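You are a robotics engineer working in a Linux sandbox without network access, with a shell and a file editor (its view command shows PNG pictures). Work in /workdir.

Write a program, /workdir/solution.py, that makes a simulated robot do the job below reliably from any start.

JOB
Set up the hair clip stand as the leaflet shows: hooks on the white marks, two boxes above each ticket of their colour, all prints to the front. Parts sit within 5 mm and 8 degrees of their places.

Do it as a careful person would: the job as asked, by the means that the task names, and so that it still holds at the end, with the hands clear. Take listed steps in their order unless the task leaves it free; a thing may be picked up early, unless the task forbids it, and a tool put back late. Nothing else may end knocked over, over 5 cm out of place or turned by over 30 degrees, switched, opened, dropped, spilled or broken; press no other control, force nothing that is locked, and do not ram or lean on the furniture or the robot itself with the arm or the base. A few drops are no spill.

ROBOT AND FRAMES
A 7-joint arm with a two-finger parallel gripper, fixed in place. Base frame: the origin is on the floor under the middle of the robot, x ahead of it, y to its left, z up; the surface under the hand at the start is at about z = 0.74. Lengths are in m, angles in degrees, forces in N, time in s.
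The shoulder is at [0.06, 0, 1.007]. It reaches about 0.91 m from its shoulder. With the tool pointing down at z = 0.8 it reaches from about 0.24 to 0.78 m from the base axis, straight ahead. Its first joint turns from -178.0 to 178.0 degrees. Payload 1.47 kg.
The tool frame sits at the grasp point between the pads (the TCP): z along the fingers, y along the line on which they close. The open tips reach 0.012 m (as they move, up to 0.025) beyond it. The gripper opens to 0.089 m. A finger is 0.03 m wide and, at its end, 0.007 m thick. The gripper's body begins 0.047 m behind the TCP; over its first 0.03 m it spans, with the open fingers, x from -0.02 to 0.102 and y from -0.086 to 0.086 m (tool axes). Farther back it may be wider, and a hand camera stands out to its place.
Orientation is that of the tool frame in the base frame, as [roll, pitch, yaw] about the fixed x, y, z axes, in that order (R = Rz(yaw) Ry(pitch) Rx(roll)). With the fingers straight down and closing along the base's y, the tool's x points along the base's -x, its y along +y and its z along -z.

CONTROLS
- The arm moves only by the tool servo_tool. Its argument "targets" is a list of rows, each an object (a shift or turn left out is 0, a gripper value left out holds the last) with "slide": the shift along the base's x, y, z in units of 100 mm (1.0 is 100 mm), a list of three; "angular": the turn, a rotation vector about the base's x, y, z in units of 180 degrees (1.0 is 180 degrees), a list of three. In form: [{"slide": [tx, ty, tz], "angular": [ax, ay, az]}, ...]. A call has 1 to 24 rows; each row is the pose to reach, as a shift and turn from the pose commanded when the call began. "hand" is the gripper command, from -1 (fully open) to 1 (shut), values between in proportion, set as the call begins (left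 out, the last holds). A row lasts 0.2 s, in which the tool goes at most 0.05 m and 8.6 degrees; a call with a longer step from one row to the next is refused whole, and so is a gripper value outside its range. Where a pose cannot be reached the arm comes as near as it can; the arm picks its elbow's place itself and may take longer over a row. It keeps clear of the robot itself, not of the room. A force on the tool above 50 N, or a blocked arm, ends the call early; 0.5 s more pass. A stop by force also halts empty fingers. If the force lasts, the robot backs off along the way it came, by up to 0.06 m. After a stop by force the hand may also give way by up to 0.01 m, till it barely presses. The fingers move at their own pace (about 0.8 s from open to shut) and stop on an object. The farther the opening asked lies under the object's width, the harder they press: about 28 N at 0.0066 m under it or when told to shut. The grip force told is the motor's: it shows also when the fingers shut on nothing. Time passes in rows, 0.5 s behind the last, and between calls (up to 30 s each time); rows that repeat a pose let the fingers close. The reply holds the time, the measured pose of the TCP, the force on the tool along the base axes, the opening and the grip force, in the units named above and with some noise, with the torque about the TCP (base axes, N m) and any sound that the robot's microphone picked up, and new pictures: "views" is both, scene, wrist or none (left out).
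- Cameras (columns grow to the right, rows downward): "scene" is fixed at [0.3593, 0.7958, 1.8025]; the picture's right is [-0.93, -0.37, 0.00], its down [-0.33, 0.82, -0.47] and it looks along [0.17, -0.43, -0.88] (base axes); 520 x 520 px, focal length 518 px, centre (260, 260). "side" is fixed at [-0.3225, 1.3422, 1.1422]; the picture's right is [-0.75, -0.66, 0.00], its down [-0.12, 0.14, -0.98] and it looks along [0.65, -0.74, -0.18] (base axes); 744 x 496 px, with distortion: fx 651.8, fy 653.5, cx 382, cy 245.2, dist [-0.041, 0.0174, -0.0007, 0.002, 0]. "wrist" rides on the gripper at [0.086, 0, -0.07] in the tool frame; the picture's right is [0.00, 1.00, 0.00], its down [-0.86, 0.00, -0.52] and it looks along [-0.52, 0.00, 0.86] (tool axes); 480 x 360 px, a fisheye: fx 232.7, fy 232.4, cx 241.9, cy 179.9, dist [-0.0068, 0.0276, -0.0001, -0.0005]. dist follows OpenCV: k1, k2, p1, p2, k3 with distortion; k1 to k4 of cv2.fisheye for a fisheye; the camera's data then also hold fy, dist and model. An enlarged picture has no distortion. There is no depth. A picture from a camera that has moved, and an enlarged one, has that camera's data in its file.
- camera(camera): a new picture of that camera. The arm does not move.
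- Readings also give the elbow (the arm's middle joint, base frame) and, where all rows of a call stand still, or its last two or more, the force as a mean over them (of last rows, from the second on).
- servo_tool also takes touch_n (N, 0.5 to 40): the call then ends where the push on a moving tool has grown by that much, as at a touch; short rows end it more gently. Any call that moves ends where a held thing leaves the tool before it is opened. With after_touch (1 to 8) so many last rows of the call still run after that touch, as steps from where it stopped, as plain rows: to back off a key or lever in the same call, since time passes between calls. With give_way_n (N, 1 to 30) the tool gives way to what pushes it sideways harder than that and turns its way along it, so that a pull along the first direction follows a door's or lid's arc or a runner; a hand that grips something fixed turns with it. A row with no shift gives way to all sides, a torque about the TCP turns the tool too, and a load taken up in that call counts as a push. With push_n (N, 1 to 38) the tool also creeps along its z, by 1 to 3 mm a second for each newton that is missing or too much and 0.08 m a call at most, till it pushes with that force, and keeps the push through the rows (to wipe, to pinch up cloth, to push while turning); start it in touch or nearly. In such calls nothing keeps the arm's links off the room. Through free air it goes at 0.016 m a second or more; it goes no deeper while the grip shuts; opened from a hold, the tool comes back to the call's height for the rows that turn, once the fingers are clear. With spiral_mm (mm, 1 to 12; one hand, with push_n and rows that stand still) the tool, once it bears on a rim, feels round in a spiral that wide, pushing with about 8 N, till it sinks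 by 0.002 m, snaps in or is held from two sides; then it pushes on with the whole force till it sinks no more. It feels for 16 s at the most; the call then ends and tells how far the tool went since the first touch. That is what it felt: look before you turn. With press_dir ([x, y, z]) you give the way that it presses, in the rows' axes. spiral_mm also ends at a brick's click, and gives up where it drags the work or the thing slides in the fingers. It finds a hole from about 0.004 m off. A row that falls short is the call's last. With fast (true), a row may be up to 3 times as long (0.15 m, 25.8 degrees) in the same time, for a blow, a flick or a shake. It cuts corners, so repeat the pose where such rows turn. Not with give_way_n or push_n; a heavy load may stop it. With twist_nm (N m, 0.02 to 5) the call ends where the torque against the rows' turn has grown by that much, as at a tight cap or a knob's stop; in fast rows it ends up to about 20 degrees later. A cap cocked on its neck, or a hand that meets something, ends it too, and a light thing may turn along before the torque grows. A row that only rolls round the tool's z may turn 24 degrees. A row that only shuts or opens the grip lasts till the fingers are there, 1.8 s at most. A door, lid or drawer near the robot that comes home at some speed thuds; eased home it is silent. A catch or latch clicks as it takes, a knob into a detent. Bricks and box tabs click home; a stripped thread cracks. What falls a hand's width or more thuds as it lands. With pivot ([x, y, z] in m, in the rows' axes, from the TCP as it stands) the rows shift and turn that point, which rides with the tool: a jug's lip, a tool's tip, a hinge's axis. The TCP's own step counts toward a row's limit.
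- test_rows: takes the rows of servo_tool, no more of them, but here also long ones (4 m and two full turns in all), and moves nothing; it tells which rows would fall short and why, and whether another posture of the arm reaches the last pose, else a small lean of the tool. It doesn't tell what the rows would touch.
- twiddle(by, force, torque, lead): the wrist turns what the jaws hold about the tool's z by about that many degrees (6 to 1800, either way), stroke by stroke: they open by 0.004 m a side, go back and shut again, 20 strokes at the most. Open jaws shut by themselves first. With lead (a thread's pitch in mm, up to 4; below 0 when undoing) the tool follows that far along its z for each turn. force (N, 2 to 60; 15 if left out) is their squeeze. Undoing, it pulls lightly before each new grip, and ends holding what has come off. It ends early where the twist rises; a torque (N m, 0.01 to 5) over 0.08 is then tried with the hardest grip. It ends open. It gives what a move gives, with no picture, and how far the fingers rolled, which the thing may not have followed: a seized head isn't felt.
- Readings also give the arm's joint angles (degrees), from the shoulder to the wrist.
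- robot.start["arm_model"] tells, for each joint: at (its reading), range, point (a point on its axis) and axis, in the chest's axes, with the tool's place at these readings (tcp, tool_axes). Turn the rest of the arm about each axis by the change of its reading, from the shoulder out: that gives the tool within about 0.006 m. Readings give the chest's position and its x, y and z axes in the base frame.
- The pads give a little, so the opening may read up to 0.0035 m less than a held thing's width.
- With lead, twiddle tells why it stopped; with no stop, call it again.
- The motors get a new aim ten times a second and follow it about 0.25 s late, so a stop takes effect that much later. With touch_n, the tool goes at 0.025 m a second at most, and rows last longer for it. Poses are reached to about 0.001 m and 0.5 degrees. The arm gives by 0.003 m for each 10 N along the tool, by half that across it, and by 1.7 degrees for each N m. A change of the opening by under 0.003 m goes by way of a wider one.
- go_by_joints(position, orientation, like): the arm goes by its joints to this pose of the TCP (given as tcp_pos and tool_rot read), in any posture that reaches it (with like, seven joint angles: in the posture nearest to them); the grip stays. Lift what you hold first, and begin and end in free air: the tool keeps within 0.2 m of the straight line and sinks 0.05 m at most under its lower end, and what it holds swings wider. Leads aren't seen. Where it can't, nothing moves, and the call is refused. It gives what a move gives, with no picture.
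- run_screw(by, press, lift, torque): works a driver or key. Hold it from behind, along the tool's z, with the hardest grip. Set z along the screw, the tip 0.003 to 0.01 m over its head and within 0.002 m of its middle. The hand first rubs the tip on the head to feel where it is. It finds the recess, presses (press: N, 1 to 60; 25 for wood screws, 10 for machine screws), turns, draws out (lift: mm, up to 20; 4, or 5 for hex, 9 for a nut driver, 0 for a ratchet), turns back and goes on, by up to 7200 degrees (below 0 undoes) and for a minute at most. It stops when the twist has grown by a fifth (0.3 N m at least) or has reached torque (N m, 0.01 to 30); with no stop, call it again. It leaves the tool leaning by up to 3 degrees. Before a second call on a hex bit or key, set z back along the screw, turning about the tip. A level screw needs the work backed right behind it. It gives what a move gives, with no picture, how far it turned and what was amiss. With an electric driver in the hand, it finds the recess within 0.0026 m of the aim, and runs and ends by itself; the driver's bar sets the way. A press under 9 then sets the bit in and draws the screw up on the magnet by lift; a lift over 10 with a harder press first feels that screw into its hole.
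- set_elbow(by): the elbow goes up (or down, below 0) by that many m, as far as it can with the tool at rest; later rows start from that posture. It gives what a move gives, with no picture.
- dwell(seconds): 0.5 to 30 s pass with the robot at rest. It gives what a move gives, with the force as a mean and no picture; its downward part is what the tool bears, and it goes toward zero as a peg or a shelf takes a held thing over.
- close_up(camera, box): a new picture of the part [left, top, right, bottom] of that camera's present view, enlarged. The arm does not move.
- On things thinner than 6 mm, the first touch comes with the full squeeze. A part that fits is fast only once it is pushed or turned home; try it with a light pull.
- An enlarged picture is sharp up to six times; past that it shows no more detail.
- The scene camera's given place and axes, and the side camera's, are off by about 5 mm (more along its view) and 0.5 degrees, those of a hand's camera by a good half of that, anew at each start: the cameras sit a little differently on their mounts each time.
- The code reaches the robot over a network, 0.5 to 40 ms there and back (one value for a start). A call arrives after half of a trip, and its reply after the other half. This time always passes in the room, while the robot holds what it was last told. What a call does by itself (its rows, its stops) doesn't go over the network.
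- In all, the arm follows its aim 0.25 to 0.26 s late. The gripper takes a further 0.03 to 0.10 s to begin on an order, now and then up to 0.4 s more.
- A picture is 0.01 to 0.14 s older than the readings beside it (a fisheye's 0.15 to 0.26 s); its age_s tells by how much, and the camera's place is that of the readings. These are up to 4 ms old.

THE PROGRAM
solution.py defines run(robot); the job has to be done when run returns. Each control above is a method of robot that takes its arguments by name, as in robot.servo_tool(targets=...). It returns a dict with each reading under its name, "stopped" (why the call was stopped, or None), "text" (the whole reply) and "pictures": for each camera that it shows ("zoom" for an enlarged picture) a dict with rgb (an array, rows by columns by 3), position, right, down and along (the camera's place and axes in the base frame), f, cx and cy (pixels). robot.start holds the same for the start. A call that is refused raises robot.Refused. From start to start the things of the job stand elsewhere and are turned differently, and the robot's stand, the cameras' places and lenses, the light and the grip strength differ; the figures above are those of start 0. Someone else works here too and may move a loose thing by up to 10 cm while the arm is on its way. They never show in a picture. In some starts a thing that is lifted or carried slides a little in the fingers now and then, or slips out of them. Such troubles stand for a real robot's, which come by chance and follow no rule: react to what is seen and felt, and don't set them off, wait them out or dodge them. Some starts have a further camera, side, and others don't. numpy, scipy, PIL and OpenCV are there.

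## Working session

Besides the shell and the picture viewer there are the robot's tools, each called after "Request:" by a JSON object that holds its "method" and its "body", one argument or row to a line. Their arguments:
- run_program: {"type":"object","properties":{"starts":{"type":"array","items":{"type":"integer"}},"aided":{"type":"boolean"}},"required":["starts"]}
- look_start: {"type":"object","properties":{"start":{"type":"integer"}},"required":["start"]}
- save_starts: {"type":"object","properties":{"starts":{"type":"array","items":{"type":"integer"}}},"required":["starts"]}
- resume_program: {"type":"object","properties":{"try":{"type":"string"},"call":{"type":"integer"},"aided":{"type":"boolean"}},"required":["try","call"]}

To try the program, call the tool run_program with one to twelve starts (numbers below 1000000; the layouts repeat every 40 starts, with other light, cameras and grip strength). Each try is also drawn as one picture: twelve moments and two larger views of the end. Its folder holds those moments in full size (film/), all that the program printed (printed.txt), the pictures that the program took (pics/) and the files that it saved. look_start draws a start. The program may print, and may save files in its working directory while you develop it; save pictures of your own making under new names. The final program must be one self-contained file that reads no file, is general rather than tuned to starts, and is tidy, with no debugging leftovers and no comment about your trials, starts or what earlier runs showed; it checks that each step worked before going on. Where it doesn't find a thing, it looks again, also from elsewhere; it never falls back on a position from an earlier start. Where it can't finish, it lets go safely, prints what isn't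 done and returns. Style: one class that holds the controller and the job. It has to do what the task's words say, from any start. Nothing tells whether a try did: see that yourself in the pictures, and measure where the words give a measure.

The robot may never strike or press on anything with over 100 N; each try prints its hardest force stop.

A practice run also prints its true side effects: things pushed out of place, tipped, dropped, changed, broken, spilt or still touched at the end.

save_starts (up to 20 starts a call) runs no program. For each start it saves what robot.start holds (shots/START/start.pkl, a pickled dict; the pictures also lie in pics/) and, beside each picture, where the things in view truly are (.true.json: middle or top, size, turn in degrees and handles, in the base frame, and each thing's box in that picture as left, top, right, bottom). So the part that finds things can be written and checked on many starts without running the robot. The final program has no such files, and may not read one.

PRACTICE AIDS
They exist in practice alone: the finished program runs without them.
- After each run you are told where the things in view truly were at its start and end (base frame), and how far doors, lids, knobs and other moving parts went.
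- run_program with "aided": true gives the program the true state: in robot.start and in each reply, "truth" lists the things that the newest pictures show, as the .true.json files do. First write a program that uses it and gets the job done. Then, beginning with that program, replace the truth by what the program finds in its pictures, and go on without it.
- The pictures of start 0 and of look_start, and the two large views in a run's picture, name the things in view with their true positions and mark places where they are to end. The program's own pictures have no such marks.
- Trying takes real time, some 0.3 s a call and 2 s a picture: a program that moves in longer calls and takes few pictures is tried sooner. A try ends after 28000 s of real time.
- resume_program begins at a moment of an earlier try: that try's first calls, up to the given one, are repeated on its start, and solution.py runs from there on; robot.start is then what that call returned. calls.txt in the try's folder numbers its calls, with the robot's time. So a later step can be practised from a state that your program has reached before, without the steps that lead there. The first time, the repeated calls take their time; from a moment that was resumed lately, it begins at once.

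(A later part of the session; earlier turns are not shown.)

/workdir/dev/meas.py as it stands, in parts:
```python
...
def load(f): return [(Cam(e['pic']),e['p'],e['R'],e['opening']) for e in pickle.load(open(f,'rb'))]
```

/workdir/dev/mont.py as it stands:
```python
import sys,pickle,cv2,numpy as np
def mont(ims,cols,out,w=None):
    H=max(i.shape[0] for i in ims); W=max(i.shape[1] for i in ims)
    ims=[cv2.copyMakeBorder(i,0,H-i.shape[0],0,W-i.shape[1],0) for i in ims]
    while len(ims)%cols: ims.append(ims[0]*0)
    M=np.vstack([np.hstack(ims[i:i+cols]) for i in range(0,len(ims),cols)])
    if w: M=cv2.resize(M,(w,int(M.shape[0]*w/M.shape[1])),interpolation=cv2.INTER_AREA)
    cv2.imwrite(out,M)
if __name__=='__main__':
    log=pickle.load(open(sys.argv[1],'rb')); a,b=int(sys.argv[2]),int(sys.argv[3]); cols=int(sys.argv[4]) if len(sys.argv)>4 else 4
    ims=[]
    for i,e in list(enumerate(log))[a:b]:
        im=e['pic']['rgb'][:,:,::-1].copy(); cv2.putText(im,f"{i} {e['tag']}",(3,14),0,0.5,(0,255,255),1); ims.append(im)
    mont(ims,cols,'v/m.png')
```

View /workdir/v/m.png

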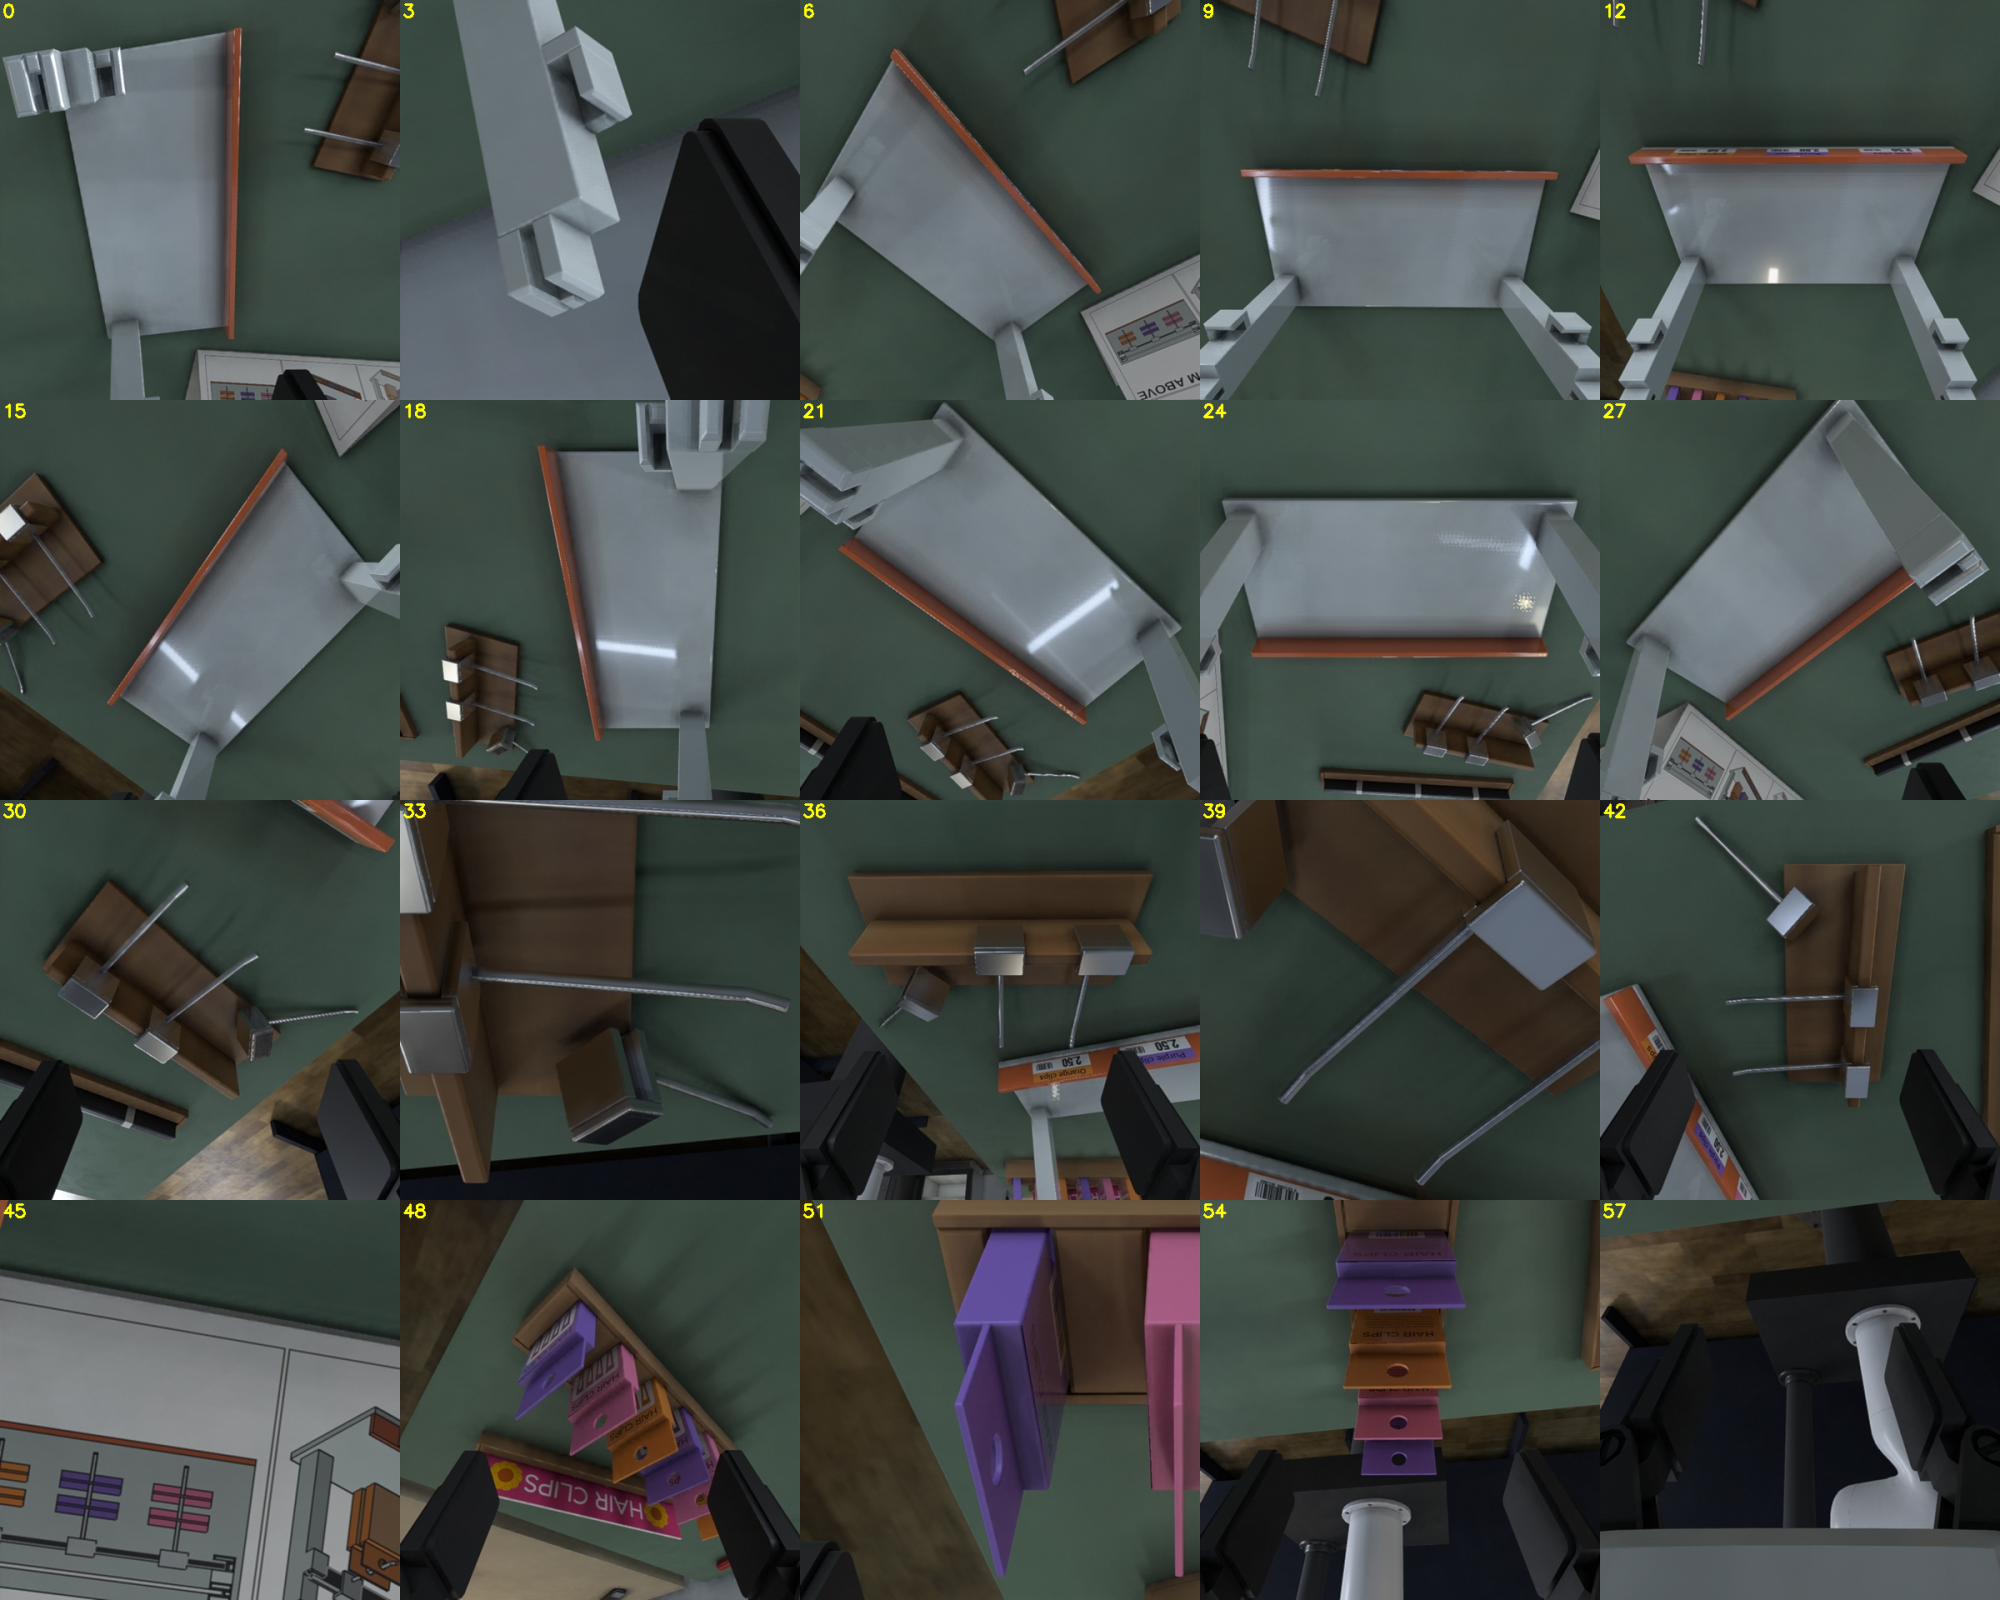

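```bash
cd /workdir; python3 - <<'E'
import pickle
log=pickle.load(open('runs/007_start0/log.pkl','rb'))
for i in (6,): print({k:v for k,v in log[i]['pic'].items() if k!='rgb'},log[i]['p'])
st=pickle.load(open(f'shots/0/start.pkl','rb'))
for c in st['pictures']: print({k:v for k,v in st['pictures'][c].items() if k!='rgb'})
for r in ('005','006','008'):
    log=pickle.load(open(f'runs/{r}_start0/log.pkl','rb')); print(r,[(i,e['tag']) for i,e in enumerate(log)][-14:])
E
cut -c1-200 runs/009_start0/printed.txt | tail -32; ls runs/009_start0; cat solution.py | tail -40
```

```text
{'position': array([0.4401, 0.3414, 1.0951]), 'right': array([0.6415, 0.7671, 0.0052]), 'down': array([ 0.544 , -0.4596,  0.702 ]), 'along': array([ 0.541 , -0.4475, -0.7121]), 'f': 368.0, 'cx': 172.6, 'cy': 433.5, 'age_s': 0.235} [0.5168 0.2767 1.0469]
{'position': array([0.3593, 0.7958, 1.8025]), 'right': array([-0.9297, -0.3684,  0.    ]), 'down': array([-0.3259,  0.8225, -0.4661]), 'along': array([ 0.1717, -0.4333, -0.8847]), 'f': 518.1, 'cx': 260.0, 'cy': 260.0, 'age_s': 0.048}
{'position': array([0.2537, 0.1954, 1.1897]), 'right': array([-1.5e-03,  1.0e+00, -4.0e-04]), 'down': array([0.8556, 0.0014, 0.5177]), 'along': array([ 5.177e-01,  5.000e-04, -8.556e-01]), 'f': 232.7, 'cx': 241.9, 'cy': 179.9, 'fy': 232.4, 'dist': array([-0.0068,  0.0276, -0.0001, -0.0005]), 'model': 'fisheye', 'age_s': 0.251}
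{'position': array([-0.3225,  1.3422,  1.1422]), 'right': array([-0.7501, -0.6613,  0.    ]), 'down': array([-0.1217,  0.138 , -0.9829]), 'along': array([ 0.65  , -0.7373, -0.184 ]), 'f': 651.8, 'cx': 382.0, 'cy': 245.2, 'fy': 653.5, 'dist': array([-0.041 ,  0.0174, -0.0007,  0.002 ,  0.    ]), 'model': 'radial', 'age_s': 0.043}
005 [(16, 'stand3_l'), (17, 'stand3_r'), (18, 'stand4'), (19, 'stand4_all'), (20, 'stand4_l'), (21, 'stand4_r'), (22, 'stand5'), (23, 'stand5_all'), (24, 'stand5_l'), (25, 'stand5_r'), (26, 'stand6'), (27, 'stand6_all'), (28, 'stand6_l'), (29, 'stand6_r')]
006 [(40, 'box1_all'), (41, 'box1'), (42, 'box2_all'), (43, 'box2'), (44, 'box3_all'), (45, 'box3'), (46, 'box4_all'), (47, 'box4'), (48, 'box5_all'), (49, 'box5'), (50, 'sign0_all'), (51, 'sign0'), (52, 'sign1_all'), (53, 'sign1')]
008 [(0, 'pre'), (1, 'held'), (2, 'held'), (3, 'over'), (4, 'over'), (5, 'over'), (6, 'done'), (7, 'done')]
y+.3 [ 0.1 -0.5  0.2] [0.09 0.05 0.1 ] [30.9, -8.0, -3.5, 111.9, -0.4, 76.1, -92.7] 13.4 [0.8, -0.2, 0.2]
y+.3 [ 0.1 -0.8  0.2] [0.09 0.05 0.1 ] [30.9, -8.0, -3.5, 111.9, -0.4, 76.1, -92.7] 14.2 [-0.3, 0.0, -0.7]
y+.3 [ 0.1 -1.1  0.2] [0.09 0.05 0.1 ] [30.9, -8.0, -3.5, 111.9, -0.4, 76.1, -92.7] 14.9 [0.1, -0.7, 0.6]
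y+.3 [-0.2 -0.3  0.2] [0.09 0.05 0.1 ] [30.9, -8.0, -3.5, 111.9, -0.4, 76.1, -92.5] 15.6 [0.5, 0.8, 0.1]
yaw+.1 [-0.1 -0.3  0.2] [ 0.09  0.05 -0.  ] [30.9, -8.0, -3.5, 111.9, -0.4, 76.1, -92.5] 16.4 [0.1, -0.1, 0.0]
yaw+.1 [-0.1 -0.3  0.2] [ 0.09  0.05 -0.1 ] [30.9, -8.0, -3.5, 111.9, -0.4, 76.1, -92.5] 17.1 [-0.3, -0.1, -0.4]
yaw+.1 [-0.1 -0.3  0.2] [ 0.09  0.05 -0.2 ] [30.9, -8.0, -3.5, 111.9, -0.4, 76.1, -92.5] 17.8 [0.9, 0.2, -0.5]
yaw+.1 [-0.1 -0.3  0.2] [ 0.09  0.05 -0.3 ] [30.9, -8.0, -3.5, 111.9, -0.4, 76.1, -92.5] 18.6 [-0.4, 0.2, -0.3]
yaw-.1 [-0.1 -0.3  0.2] [ 0.09  0.05 -0.2 ] [30.9, -8.0, -3.5, 111.9, -0.4, 76.1, -92.5] 19.3 [0.7, 0.3, 0.1]
yaw-.1 [-0.1 -0.3  0.2] [ 0.09  0.05 -0.1 ] [30.9, -8.0, -3.5, 111.9, -0.4, 76.1, -92.5] 20.0 [-0.9, 0.0, 0.8]
yaw-.1 [0.8 0.1 0. ] [ 0.09  0.05 -0.  ] [30.9, -7.8, -3.5, 111.7, -0.4, 76.1, -92.6] 20.8 [-0.7, -0.1, 0.2]
yaw-.1 [0.8 0.  0.2] [0.09 0.05 0.1 ] [30.9, -7.8, -3.5, 111.7, -0.4, 76.1, -92.6] 21.5 [-0.4, 0.3, -0.2]
z-5 [-0.1 -0.4  0.4] [0.09 0.05 0.1 ] [30.9, -7.9, -3.5, 112.7, -0.4, 75.3, -92.5] 22.4 [0.9, 0.5, -0.3]
z-5 [0.5 0.  0.1] [0.04 0.14 0.1 ] [30.9, -7.7, -3.5, 113.3, -0.4, 74.5, -92.6] 23.4 [0.3, -0.5, 0.2]
z-5 [ 0.3 -0.2  0.1] [0.09 0.05 0.1 ] [30.9, -7.7, -3.4, 114.1, -0.4, 73.6, -92.6] 24.3 [0.3, -0.7, -0.8]
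z-5 touch [ 1.1  0.  -0. ] [0.04 0.14 0.1 ] [30.8, -7.5, -3.4, 114.7, -0.4, 72.9, -92.6] 25.2 [-0.2, 0.3, -0.3]
z-5 touch [ 0.4 -0.2  0.6] [0.09 0.05 0.1 ] [30.8, -7.6, -3.4, 115.5, -0.4, 72.0, -92.6] 26.2 [-0.4, 1.1, 0.4]
z-5 touch [ 0.2 -0.4 -0.3] [0.04 0.14 0.1 ] [30.8, -7.4, -3.4, 116.3, -0.4, 71.2, -92.6] 27.1 [0.3, 0.3, -0.1]
z+15 hold [ 0.   0.5 -0.3] [0.09 0.05 0.1 ] [30.8, -7.7, -3.3, 114.2, -0.4, 73.5, -92.5] 28.9 [-0.1, 0.3, -1.2]
z+15 hold [-0.3  0.3 -1.1] [0.09 0.05 0.1 ] [30.7, -7.9, -3.2, 112.0, -0.4, 75.9, -92.5] 30.6 [-0.7, 0.5, 0.9]
y+100 [-0.2  0.4 -0. ] [-0.  0. -0.] [35.1, 2.6, 2.7, 100.2, -0.1, 77.2, -82.2] 31.7 [0.8, 0.7, 0.1]
noop [-0.5  0.2 -0.7] [0.09 0.05 0.1 ] [35.1, 2.5, 2.7, 100.5, 0.0, 77.0, -82.4] 32.5 [0.6, 0.0, 0.2]
noop [-0.5  0.2 -0.7] [0.09 0.05 0.1 ] [35.1, 2.5, 2.7, 100.5, 0.0, 77.0, -82.4] 33.2 [0.0, 0.5, -0.2]
y-100 fast [-1.1  1.6 -2.3] [0.09 0.05 0.1 ] [29.7, -7.9, -2.0, 112.3, -0.2, 75.7, -92.4] 34.7 [0.2, 0.4, 0.7]
noop [-0.8  0.6 -2.3] [0.09 0.05 0.1 ] [29.6, -8.0, -2.1, 112.3, -0.2, 75.7, -92.5] 36.2 [0.1, 0.4, 0.7]
noop [-0.8  0.7 -2.2] [0.09 0.05 0.1 ] [29.6, -8.0, -2.1, 112.3, -0.2, 75.7, -92.5] 36.9 [-0.1, 0.2, -0.2]
gj [ 0.1 -0.4 -0.1] [0.04 0.14 0.1 ] [29.5, -7.8, -2.2, 112.6, -0.2, 75.3, -92.6] 37.7 real 0.9397051334381104
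gj [-0.2 -0.1 -0.2] [0.04 0.14 0.1 ] [29.5, -7.8, -2.1, 113.4, -0.2, 74.4, -92.7] 38.4 real 0.48516368865966797
gj [ 0.   0.1 -0.5] [0.09 0.05 0.1 ] [29.5, -7.7, -2.1, 114.2, -0.2, 73.6, -92.7] 39.2 real 0.4052245616912842
gj [-0.5 -0.  -0.3] [0.09 0.05 0.1 ] [29.5, -7.7, -2.1, 114.2, -0.2, 73.6, -92.7] 39.9 real 0.37853479385375977
yaw fast [-0.4  0.1 -0.2] [ 0.09 -0.05 -0.3 ] [19.5, -7.9, 7.3, 114.3, 1.1, 73.4, 56.7] 41.8 [-0.4, 0.3, -0.1]
noop [-0.4  0.3 -0.3] [ 0.09 -0.05 -0.  ] [19.6, -7.8, 7.2, 114.2, 1.1, 73.5, 56.4] 42.6 [-1.1, -0.9, -0.3]
calls.txt
film
film.png
pics
printed.txt
solution.py
        x,y,z=c[1],-0.8556*c[0]-0.5177*c[2],-0.5177*c[0]+0.8556*c[2]
        rr=np.hypot(x,y); th=np.arctan2(rr,z); u=242+232.7*th*x/max(rr,1e-9); v=180+232.5*th*y/max(rr,1e-9)
        h=max(40,232*half/np.linalg.norm(c))
        return s.zoom(tag,[max(0,u-h),max(0,v-h*.75),min(480,u+h),min(360,v+h*.75)])
    def view(s,P,az,tilt,dist):
        """camera looks at P; az: yaw of the way it looks; tilt: from straight down"""
        R=Rz(az)@Ry(-(tilt-31.2))@DOWN
        along=R@np.array([-0.5177,0,0.8556])
        return np.array(P)-along*dist-R@np.array([0.086,0,-0.07]),R
    def save(s,name): pickle.dump(s.log,open(name,'wb'))
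def run(robot):
    x=X(robot); T=time.time
    def err(p,R): return np.round((x.p-p)*1000,1),np.round(np.degrees(Rot.from_matrix(x.R@R.T).as_rotvec()),2)
    def gj(p,R,like):
        t=T(); r=x.take(robot.go_by_joints(position=list(p),orientation=list(Rot.from_matrix(R).as_euler('xyz',degrees=True)),like=like))
        print('gj',*err(p,R),r['joint angles'],r['time_s'],'real',T()-t); return r
    p=np.array([0.45,0.2,1.05]); R=Rz(-60)@DOWN
    gj(p,R,[30,10,0,90,0,80,-80])
    def st(tag,d,w=(0,0,0),n=1,hold=0,**kw):
        nonlocal p,R
        d=np.array(d)/1000; w=np.array(w)/180
        rows=[dict(slide=list(d*10*k/n),angular=list(w*k/n)) for k in list(range(1,n+1))+[n]*hold]
        r=x.take(robot.servo_tool(targets=rows,**kw)); p=p+d; R=Rot.from_rotvec(w*np.pi).as_matrix()@R
        print(tag,*err(p,R),r['joint angles'],r['time_s'],r['contact_force'])
    for k in range(3): st('noop',[0,0,0])
    for k in range(6): st('x+.2',[.2,0,0])
    for k in range(6): st('x-.2',[-.2,0,0])
    for k in range(4): st('y+.3',[0,.3,0])
    for k in range(4): st('yaw+.1',[0,0,0],[0,0,.1])
    for k in range(4): st('yaw-.1',[0,0,0],[0,0,-.1])
    for k in range(3): st('z-5',[0,0,-5],n=2)
    for k in range(3): st('z-5 touch',[0,0,-5],n=2,touch_n=3)
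    for k in range(2): st('z+15 hold',[0,0,15],n=2,hold=4)
    st('y+100',[0,100,0],n=3); st('noop',[0,0,0]); st('noop',[0,0,0])
    st('y-100 fast',[0,-100,0],n=1,fast=True); st('noop',[0,0,0]); st('noop',[0,0,0])
    for k in range(3):
        p=p+[0,0,-0.005]; gj(p,R,x.st['joint angles'])
    p=p+[0.0005,0,0]; gj(p,R,x.st['joint angles'])
    st('yaw fast',[0,0,0],[0,0,-150],n=7,fast=True)
    st('noop',[0,0,0])
```

```bash
mkdir -p /workdir/src; cd /workdir; cat > src/a_geometry.py <<'E'
"""Sets up the hair clip stand: bar, hooks, two rows of boxes, header sign.

Lengths are in mm and angles in degrees; a pose is a 4 x 4 matrix in the base frame.
Parts are found by their colours in views from above, measured by fitting their edges in
the hand camera's pictures, and looked at again before each grasp and after each release.
"""
import itertools
from types import SimpleNamespace as Record

import cv2
import numpy as np
from scipy.spatial.transform import Rotation

TABLE_Z = 740.0


# ---------------------------------------------------------------- geometry

def shift(x=0.0, y=0.0, z=0.0):
    pose = np.eye(4)
    pose[:3, 3] = x, y, z
    return pose


def turn(axis, degrees):
    pose = np.eye(4)
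    pose[:3, :3] = Rotation.from_euler(axis, degrees, degrees=True).as_matrix()
    return pose


def from_step(step):
    """The pose for a shift (mm) and a rotation vector (radians)."""
    pose = shift(*step[:3])
    pose[:3, :3] = Rotation.from_rotvec(step[3:]).as_matrix()
    return pose


def to_step(pose):
    return np.r_[pose[:3, 3], Rotation.from_matrix(pose[:3, :3]).as_rotvec()]


def invert(pose):
    return np.linalg.inv(pose)


def apply(pose, points):
    return np.asarray(points, float) @ pose[:3, :3].T + pose[:3, 3]


def unit(vectors):
    return vectors / np.maximum(np.linalg.norm(vectors, axis=-1, keepdims=True), 1e-9)


def difference(a, b):
    """How far apart two poses are: (mm, degrees)."""
    step = to_step(invert(a) @ b)
    return np.linalg.norm(step[:3]), np.degrees(np.linalg.norm(step[3:]))


def blend(a, b, share):
    return a @ from_step(share * to_step(invert(a) @ b))


def block(x0, x1, y0, y1, z0, z1):
    """A cuboid as its low and its high corner."""
    return np.sort(np.array([[x0, y0, z0], [x1, y1, z1]], float), axis=0)


def solids(pose, blocks):
    """Cuboids set at a pose, as the poses of their middles and their half sizes."""
    blocks = np.asarray(blocks)
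    middles = np.tile(np.eye(4), (len(blocks), 1, 1))
    middles[:, :3, 3] = blocks.mean(1)
    return pose[..., None, :, :] @ middles, (blocks[:, 1] - blocks[:, 0]) / 2


def distance_to(points, obstacles):
    """Distances of points (..., 3) to each obstacle (..., obstacles)."""
    poses, halves = obstacles
    local = (points @ np.concatenate(poses[:, :3, :3], axis=1)).reshape(points.shape[:-1] + (-1, 3))
    local -= np.einsum('oji,oj->oi', poses[:, :3, :3], poses[:, :3, 3])
    return np.linalg.norm(np.maximum(np.abs(local) - halves, 0), axis=-1)


def clearance(poses, blocks, obstacles, enough=40.0):
    """For each pose, the least gap between the blocks set there and the obstacles."""
    middles, halves = solids(np.asarray(poses), blocks)
    near = distance_to(middles[..., :3, 3], obstacles) - np.linalg.norm(halves, axis=1)[:, None] < enough
    which, own, other = np.nonzero(near)
    a, b, half_a, half_b = middles[which, own], obstacles[0][other], halves[own], obstacles[1][other]
    rot = a[:, :3, :3].transpose(0, 2, 1) @ b[:, :3, :3]
    off = np.einsum('nji,nj->ni', a[:, :3, :3], b[:, :3, 3] - a[:, :3, 3])
    size = np.abs(rot)
    gap = np.maximum((np.abs(off) - half_a - np.einsum('nij,nj->ni', size, half_b)).max(1),
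                     (np.abs(np.einsum('nji,nj->ni', rot, off)) - half_b
                      - np.einsum('nji,nj->ni', size, half_a)).max(1))
    for i, j in itertools.product(range(3), repeat=2):
        i1, i2, j1, j2 = (i + 1) % 3, (i + 2) % 3, (j + 1) % 3, (j + 2) % 3
        length = np.hypot(rot[:, i1, j], rot[:, i2, j])
        apart = (np.abs(off[:, i2] * rot[:, i1, j] - off[:, i1] * rot[:, i2, j])
                 - half_a[:, i1] * size[:, i2, j] - half_a[:, i2] * size[:, i1, j]
                 - half_b[:, j1] * size[:, i, j2] - half_b[:, j2] * size[:, i, j1])
        gap = np.where(length > 0.05, np.maximum(gap, apart / np.maximum(length, 0.05)), gap)
    least = np.full(len(middles), enough)
    np.minimum.at(least, which, gap)
    return least


def hidden(points, eye, blocks):
    """Which points have one of the blocks between them and the eye."""
    ray = eye - points
    ray = np.where(np.abs(ray) < 1e-6, 1e-6, ray)[:, None]
    low = (blocks[:, 0] + 0.2 - points[:, None]) / ray
    high = (blocks[:, 1] - 0.2 - points[:, None]) / ray
    enter, leave = np.minimum(low, high).max(2), np.maximum(low, high).min(2)
    return ((enter < leave) & (leave > 0) & (enter < 1)).any(1)


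# ---------------------------------------------------------------- arm

def read_arm(start):
    """The arm's joint axes and tool at the start readings, in the base frame."""
    model, chest, tool = start['arm_model'], np.eye(4), np.eye(4)
    chest[:3, :3], chest[:3, 3] = np.transpose(start['chest axes']), np.multiply(start['chest position'], 1000)
    tool[:3, :3] = Rotation.from_matrix(np.transpose(model['tool_axes'])).as_matrix()
    tool[:3, 3] = np.multiply(model['tcp'], 1000)
    points = apply(chest, np.multiply(model['point'], 1000))
    return Record(at=np.array(model['at']), limits=np.array(model['range']), points=points, shoulder=points[0],
                  axes=unit(np.array(model['axis']) @ chest[:3, :3].T), tool=chest @ tool)


def forward(arm, joints):
    """Tool poses, joint places and joint axes for rows of joint angles."""
    frame = np.tile(np.eye(4), (len(joints), 1, 1))
    points, axes = [], []
    for point, axis, angle in zip(arm.points, arm.axes, np.radians(joints - arm.at).T[..., None, None]):
        points.append(frame[:, :3, :3] @ point + frame[:, :3, 3])
        axes.append(frame[:, :3, :3] @ axis)
        spin = np.zeros((4, 4))
        spin[:3, :3] = np.cross(np.eye(3), axis)
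        spin[:3, 3] = -spin[:3, :3] @ point
        frame = frame @ (np.eye(4) + np.sin(angle) * spin + (1 - np.cos(angle)) * (spin @ spin))
    return frame @ arm.tool, np.stack(points, 1), np.stack(axes, 1)


def inverse(arm, poses, joints):
    """Joint angles for the poses, from a guess whose third joint is kept, and their strain.

    The strain grows near joint limits and the stretched arm, and is infinite out of reach.
    """
    joints, free = np.array(joints, float), [0, 1, 3, 4, 5, 6]
    for _ in range(25):
        tool, points, axes = forward(arm, joints)
        spin = Rotation.from_matrix(poses[:, :3, :3] @ tool[:, :3, :3].transpose(0, 2, 1)).as_rotvec()
        error = np.hstack([(poses[:, :3, 3] - tool[:, :3, 3]) / 300, spin])
        if np.abs(error).max() < 1e-4:
            break
        rates = np.concatenate([np.cross(axes, tool[:, None, :3, 3] - points) / 300, axes], axis=2)[:, free]
        step = np.linalg.solve(rates @ rates.transpose(0, 2, 1) + 1e-3 * np.eye(6), rates @ error[..., None])[..., 0]
        joints[:, free] += np.degrees(step / np.maximum(1, np.abs(step).max(1, keepdims=True) / 0.5))
        joints[:, 3] = np.maximum(joints[:, 3], 28)
        joints[:, [0, 4, 6]] = (joints[:, [0, 4, 6]] + 180) % 360 - 180
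    room = np.minimum(joints - arm.limits[:, 0], arm.limits[:, 1] - joints).min(1)
    strain = (np.maximum(0, 25 - room) / 8 + np.maximum(0, 50 - joints[:, 3]) / 6 + np.abs(joints[:, 2]) / 60
              + np.maximum(0, 25 - joints[:, 5]) / 20 + np.maximum(0, np.abs(joints[:, 4]) - 60) / 30)
    return joints, np.where((np.abs(error).max(1) < 1e-3) & (room > 4), strain, np.inf)


def postures(arm, poses, swings=(0, -40, 40, -80, 80)):
    """For each pose, the easiest posture among several swings of the elbow, and its strain."""
    poses = np.asarray(poses)
    wrist = poses[:, :3, 3] - 150 * poses[:, :3, 2] - arm.shoulder
    heading = np.degrees(np.arctan2(wrist[:, 1], wrist[:, 0]))
    best, least = np.zeros((len(poses), 7)), np.full(len(poses), np.inf)
    for swing in swings:
        todo = np.nonzero((least > 0.2 + abs(swing) / 60) & (np.linalg.norm(wrist, axis=1) < 760))[0]
        if len(todo):
            guess = np.tile([0.0, 10, swing, 100, 0, 70, 0], (len(todo), 1))
            guess[:, 0] = heading[todo] - 0.7 * swing
            guess[:, 6] = heading[todo] - np.degrees(np.arctan2(-poses[todo, 0, 1], poses[todo, 1, 1])) - 180
            joints, strain = inverse(arm, poses[todo], guess)
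            better = strain < least[todo]
            best[todo[better]], least[todo[better]] = joints[better], strain[better]
    return best, least


def arm_clearance(arm, joints, obstacles):
    """The least gap between the arm's links and the obstacles, for rows of joint angles."""
    _, points, _ = forward(arm, joints)
    elbow, wrist, flange = points[:, 3], points[:, 5], points[:, 6]
    spine = np.stack([elbow + share * (wrist - elbow) for share in (0, 0.25, 0.5, 0.75, 1)] + [flange], 1)
    return distance_to(spine, obstacles).min((1, 2)) - 70


E
cat > /tmp/t.py <<'E'
exec(open('src/a_geometry.py').read())
import pickle,time
np.set_printoptions(precision=1,suppress=True)
st=pickle.load(open('shots/0/start.pkl','rb')); arm=read_arm(st)
DOWN=turn('y',180)
P=np.array([shift(340,195,1119.5)@DOWN]+[shift(500,100,800)@turn('z',a)@DOWN for a in range(-180,180,30)]+[shift(500,100,800)@turn('z',13)@DOWN,shift(700,100,800)@turn('z',10)@DOWN,shift(400,100,1100)@turn('z',15)@DOWN,shift(905,0,765)@turn('y',-40)@turn('z',90)@DOWN])
t=time.time(); q,s=postures(arm,P); print(time.time()-t); print(np.c_[q,s])
P=np.array([shift(*np.random.uniform([200,-500,760],[750,500,1000]))@turn('z',np.random.uniform(0,360))@turn('y',np.random.uniform(-40,40))@DOWN for i in range(1000)])
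t=time.time(); q,s=postures(arm,P); print(time.time()-t,np.isfinite(s).mean())
E
python3 /tmp/t.py
python3 - <<'E'
import pickle,cv2,numpy as np,sys
sys.path.insert(0,'/workdir/dev')
from mont import mont
ims=[]
for s in range(40):
    st=pickle.load(open(f'/workdir/shots/{s}/start.pkl','rb'))
    im=st['pictures']['scene']['rgb']; b=cv2.GaussianBlur(im,(0,0),1.2).astype(float)+4
    g=np.log(b[...,1]/b[...,0])+np.log(b[...,1]/b[...,2])
    m=(b[...,1]>b[...,0]*1.08)&(b[...,1]>b[...,2]*1.03)&(g>0.2)
    o=im[:,:,::-1].copy(); o[m]=(0,255,0); ims.append(cv2.resize(o,(250,250),interpolation=cv2.INTER_AREA))
mont(ims,8,'/workdir/v/m.png')
E
```

```text
0.021735429763793945
[[  34.9  -25.4    0.   116.3   -0.    89.1 -145.1    0. ]
 [  12.8   12.4    0.   132.3   -0.    35.2   12.8    0. ]
 [  12.8   12.4    0.   132.3   -0.    35.2  -17.2    0. ]
 [  12.8   12.4    0.   132.3   -0.    35.2  -47.2    0. ]
 [  12.8   12.4    0.   132.3   -0.    35.2  -77.2    0. ]
 [  12.8   12.4    0.   132.3   -0.    35.2 -107.2    0. ]
 [  12.8   12.4    0.   132.3   -0.    35.2 -137.2    0. ]
 [ -27.5   16.4   40.   131.8  -17.6   36.8 -154.4    1.2]
 [  53.1   16.4  -40.   131.8   17.6   36.8  150.     0.7]
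 [  12.8   12.4    0.   132.3   -0.    35.2  132.8    0. ]
 [  12.8   12.4    0.   132.3   -0.    35.2  102.8    0. ]
 [  12.8   12.4    0.   132.3   -0.    35.2   72.8    0. ]
 [  12.8   12.4    0.   132.3   -0.    35.2   42.8    0. ]
 [  87.1   52.   -80.   127.2   62.3   61.2  137.6    1.4]
 [  50.2   77.3  -80.    74.2   75.    84.1  147.9    1.8]
 [  73.   -34.2  -40.   117.1  -21.2   90.5 -156.9    1.5]
 [   0.    76.8    0.    45.5    0.    17.7   90.     1.1]]
0.2458491325378418 0.844
```

View /workdir/v/m.png

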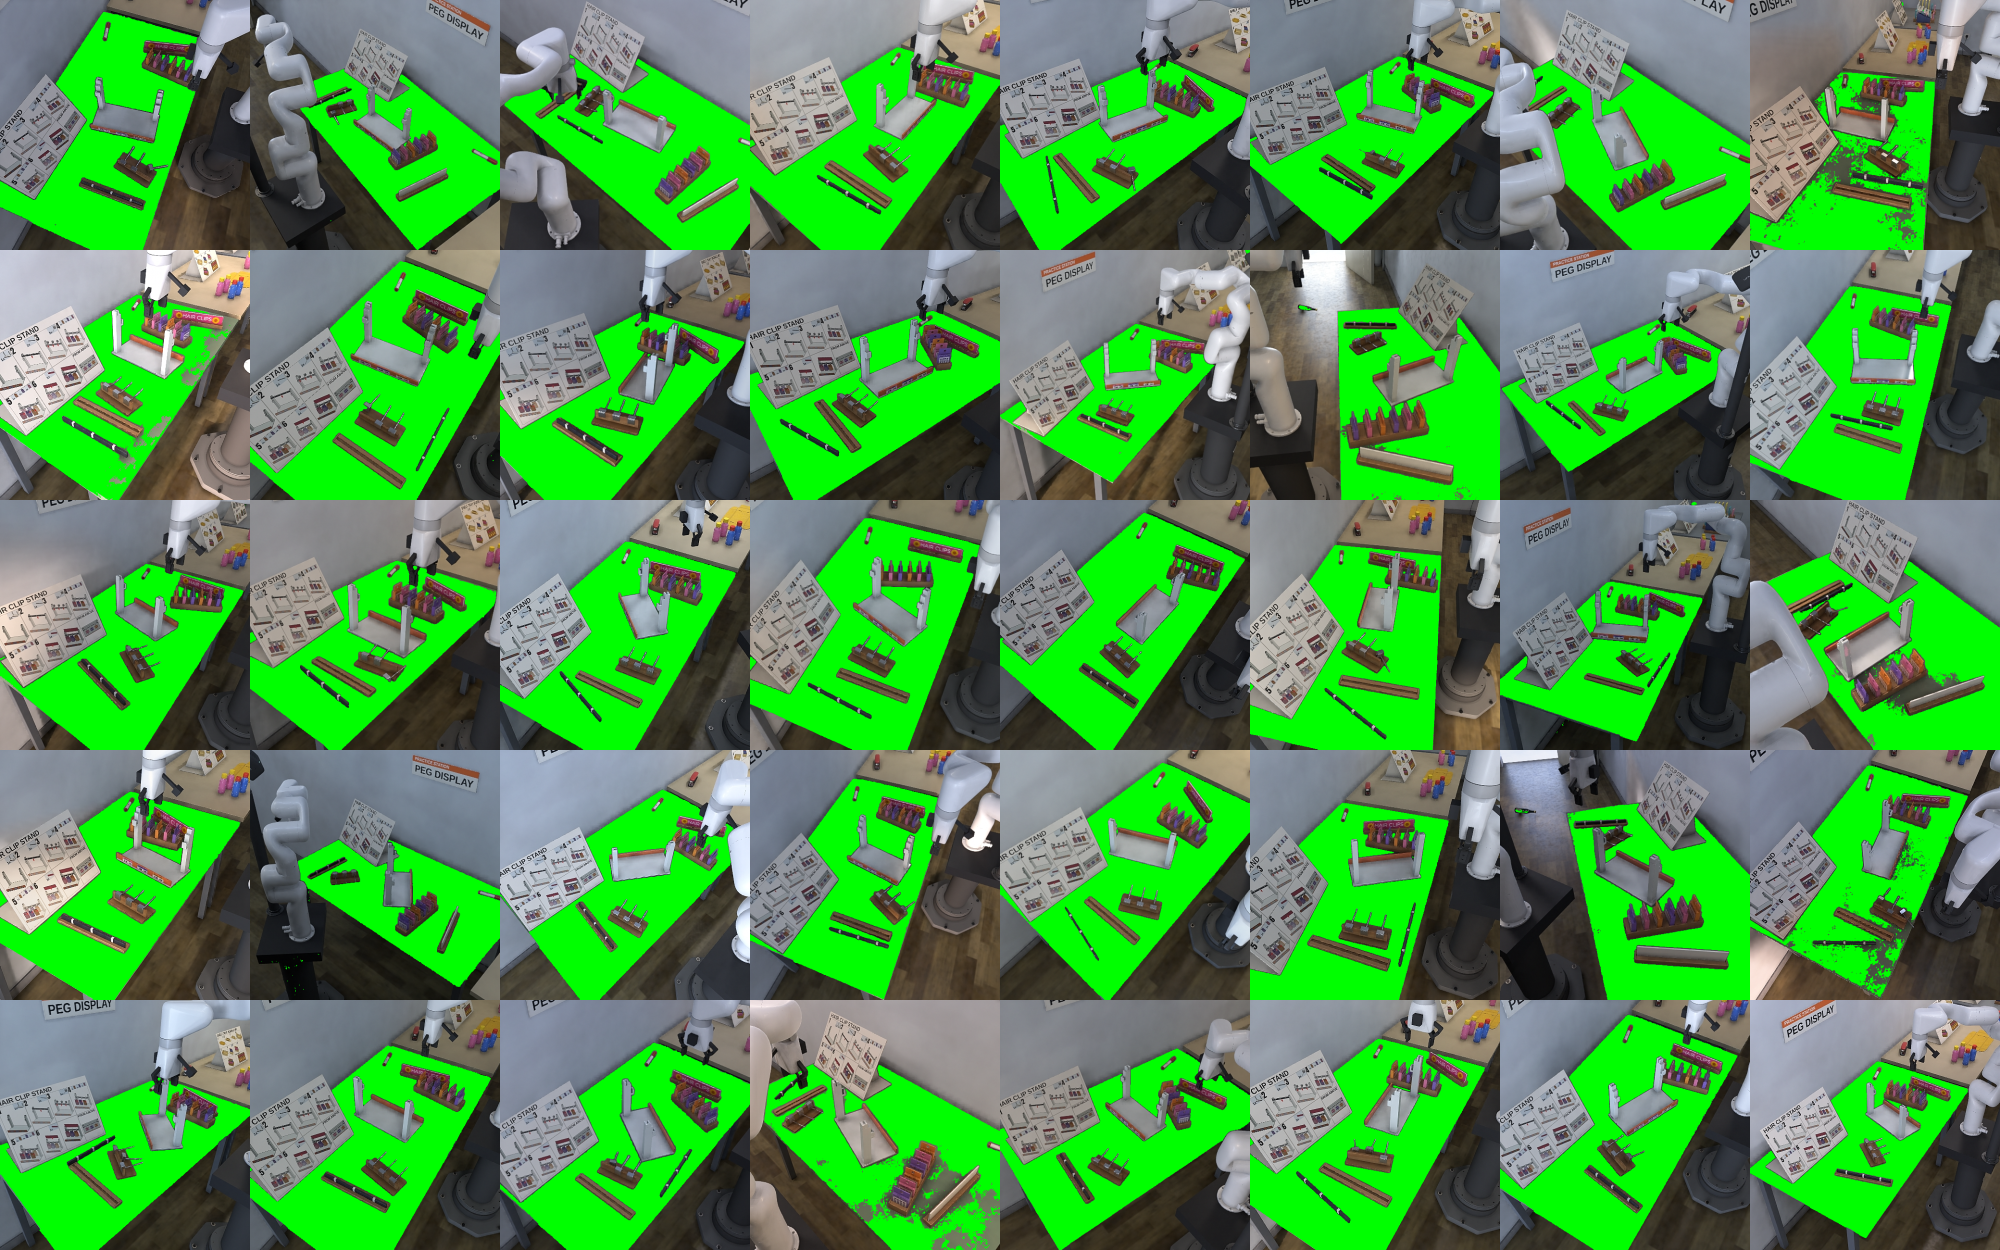

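```bash
cd /workdir; cat src/a_geometry.py > solution.py; cat >> solution.py <<'E'
import pickle
def run(robot):
    arm=read_arm(robot.start); c=robot.start['pictures']['scene']
    b=np.log(cv2.GaussianBlur(c['rgb'],(0,0),2).astype(np.float32)+6)
    m=(2*b[...,1]-b[...,0]-b[...,2]>0.22)&(b[...,1]>b[...,0]-0.03)
    n,lab,stats,_=cv2.connectedComponentsWithStats(m.astype(np.uint8))
    v,u=np.nonzero(lab==1+stats[1:,4].argmax())
    d=np.outer((u-c['cx'])/c['f'],c['right'])+np.outer((v-c['cy'])/c['f'],c['down'])+c['along']
    P=(c['position']+d*((0.74-c['position'][2])/d[:,2:]))*1000-arm.shoulder
    az=np.degrees(np.arctan2(P[:,1],P[:,0])); lo,hi=np.percentile(az,[2,98])
    print('sector',lo,hi)
    log=[]
    for h in np.linspace(hi-8,lo+8,5):
        T=shift(60,0,0)@turn('z',h)@shift(450,0,1150)@turn('y',-40)@turn('z',180)@turn('y',180)
        q,s=postures(arm,[T])
        r=robot.go_by_joints(position=list(T[:3,3]/1000),orientation=list(Rotation.from_matrix(T[:3,:3]).as_euler('xyz',degrees=True)),like=list(q[0]))
        print(np.round(q[0]),r['joint angles'],r['time_s'])
        r=robot.servo_tool(targets=[{}],views='wrist')
        log.append({k:v for k,v in r.items() if k!='text'})
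    pickle.dump(log,open('survey.pkl','wb'))
E
```

```text
(no output)
```

Request:
{"method": "run_program", "body": {
  "starts": [0,37],
  "aided": true
}}

```text
start 0: the program ran to its end; ended at 13 s after 10 calls; force stops 0; side effects: none; picture: runs/010_start0/film.png
truly, at the start (base frame, m): peg stand middle [0.575, 0.263, 0.85], turned -172.0 degrees; hook bar middle [0.502, 0.601, 0.755], turned 2.0 degrees; header sign middle [0.517, -0.244, 0.775], turned -166.0 degrees; bar hook middle [0.358, 0.424, 0.752], turned -54.0 degrees; hair clip box middle [0.417, -0.094, 0.794], turned -98.0 degrees; hair clip box middle [0.548, -0.112, 0.794], turned -98.0 degrees; bar hook middle [0.442, 0.439, 0.773], turned -11.0 degrees; hair clip box middle [0.373, -0.088, 0.794], turned -98.0 degrees; hair clip box middle [0.504, -0.106, 0.794], turned -98.0 degrees; bar hook middle [0.496, 0.429, 0.773], turned -11.0 degrees; hair clip box middle [0.461, -0.1, 0.794], turned -98.0 degrees; hair clip box middle [0.591, -0.118, 0.794], turned -98.0 degrees
truly, at the end (base frame, m): peg stand middle [0.575, 0.263, 0.85], turned -172.0 degrees; hook bar middle [0.502, 0.601, 0.755], turned 2.0 degrees; header sign middle [0.517, -0.244, 0.775], turned -166.0 degrees; bar hook middle [0.358, 0.424, 0.752], turned -54.0 degrees; hair clip box middle [0.417, -0.094, 0.794], turned -98.0 degrees; hair clip box middle [0.548, -0.112, 0.794], turned -98.0 degrees; bar hook middle [0.442, 0.439, 0.773], turned -11.0 degrees; hair clip box middle [0.373, -0.088, 0.794], turned -98.0 degrees; hair clip box middle [0.504, -0.106, 0.794], turned -98.0 degrees; bar hook middle [0.496, 0.429, 0.773], turned -11.0 degrees; hair clip box middle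 [0.461, -0.1, 0.794], turned -98.0 degrees; hair clip box middle [0.591, -0.118, 0.794], turned -98.0 degrees; slotted carton middle [0.482, -0.103, 0.756], turned -98.0 degrees; sign holder middle [0.517, -0.244, 0.75], turned 14.0 degrees
sector -33.724733933194756 67.72991956535716
[ 60. -33.   0. 135.   0.  39.  -0.] [57.9, -33.5, 1.6, 134.6, 1.4, 38.9, -0.8] 3.4
[ 38. -33.   0. 135.   0.  39.  -0.] [39.1, -33.5, -0.7, 134.6, -0.2, 38.9, 0.1] 5.3
[ 17. -33.   0. 135.   0.  39.  -0.] [16.9, -33.4, -0.1, 134.5, 0.2, 38.9, -0.3] 7.4
[ -4. -33.   0. 135.   0.  39.  -0.] [-4.4, -33.6, 0.1, 134.7, -0.1, 38.7, 0.0] 10.0
[-26. -33.   0. 135.   0.  39.  -0.] [-25.4, -33.4, -0.3, 134.5, -0.1, 39.0, -0.1] 11.9

start 37: the program ran to its end; ended at 12 s after 10 calls; force stops 0; side effects: none; picture: runs/010_start37/film.png
truly, at the start (base frame, m): peg stand middle [0.266, -0.472, 0.85], turned 7.0 degrees; hook bar middle [0.787, -0.47, 0.751], turned -101.0 degrees; header sign middle [-0.151, -0.378, 0.775], turned 64.0 degrees; bar hook middle [0.526, -0.372, 0.773], turned -72.0 degrees; hair clip box middle [0.044, -0.411, 0.794], turned -177.0 degrees; hair clip box middle [0.052, -0.543, 0.794], turned -177.0 degrees; bar hook middle [0.513, -0.439, 0.752], turned -75.0 degrees; hair clip box middle [0.042, -0.367, 0.794], turned -177.0 degrees; hair clip box middle [0.049, -0.499, 0.794], turned -177.0 degrees; bar hook middle [0.548, -0.496, 0.753], turned -52.0 degrees; hair clip box middle [0.047, -0.455, 0.794], turned -177.0 degrees; hair clip box middle [0.055, -0.587, 0.794], turned -177.0 degrees; slotted carton middle [0.048, -0.477, 0.756], turned -177.0 degrees; sign holder middle [-0.151, -0.378, 0.75], turned -116.0 degrees
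truly, at the end (base frame, m): peg stand middle [0.266, -0.472, 0.85], turned 7.0 degrees; hook bar middle [0.787, -0.47, 0.751], turned -101.0 degrees; header sign middle [-0.151, -0.378, 0.775], turned 64.0 degrees; bar hook middle [0.526, -0.372, 0.773], turned -72.0 degrees; hair clip box middle [0.044, -0.411, 0.794], turned -177.0 degrees; hair clip box middle [0.052, -0.543, 0.794], turned -177.0 degrees; bar hook middle [0.513, -0.439, 0.752], turned -75.0 degrees; hair clip box middle [0.042, -0.367, 0.794], turned -177.0 degrees; hair clip box middle [0.049, -0.499, 0.794], turned -177.0 degrees; bar hook middle [0.548, -0.496, 0.753], turned -52.0 degrees; hair clip box middle [0.047, -0.455, 0.794], turned -177.0 degrees; hair clip box middle [0.055, -0.587, 0.794], turned -177.0 degrees; sign holder middle [-0.151, -0.378, 0.75], turned -116.0 degrees
sector -131.65001037657427 -18.23616565851182
[-26. -33.   0. 135.  -0.  39.   0.] [-25.7, -33.6, -0.4, 134.7, -0.6, 38.9, 0.6] 2.8
[-51. -33.   0. 135.  -0.  39.   0.] [-49.6, -33.4, -0.8, 134.5, -1.0, 39.0, 0.9] 4.8
[-75. -33.   0. 135.  -0.  39.   0.] [-75.1, -33.4, 0.1, 134.5, 0.3, 39.0, -0.3] 6.9
[-99. -33.   0. 135.  -0.  39.   0.] [-99.8, -33.6, 0.4, 134.8, 0.8, 38.6, -0.6] 8.9
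[-124.  -33.    0.  135.   -0.   39.    0.] [-121.1, -33.4, -2.1, 134.4, -2.4, 39.1, 1.6] 10.9
```

```bash
cd /workdir; python3 - <<'E'
import pickle,cv2,numpy as np,sys
sys.path.insert(0,'/workdir/dev')
from mont import mont
ims=[]
for s in (0,37):
    for r in pickle.load(open(f'runs/010_start{s}/survey.pkl','rb')): ims.append(r['pictures']['wrist']['rgb'][:,:,::-1])
mont(ims,4,'v/m.png'); print(r['truth'][-1])
E
```

```text
{'name': 'sign holder', 'centre': [-0.151, -0.378, 0.75], 'size': [0.282, 0.033, 0.02], 'yaw': -116.0, 'tilt': 0, 'foot_top_z': [0.74, 0.76]}
```

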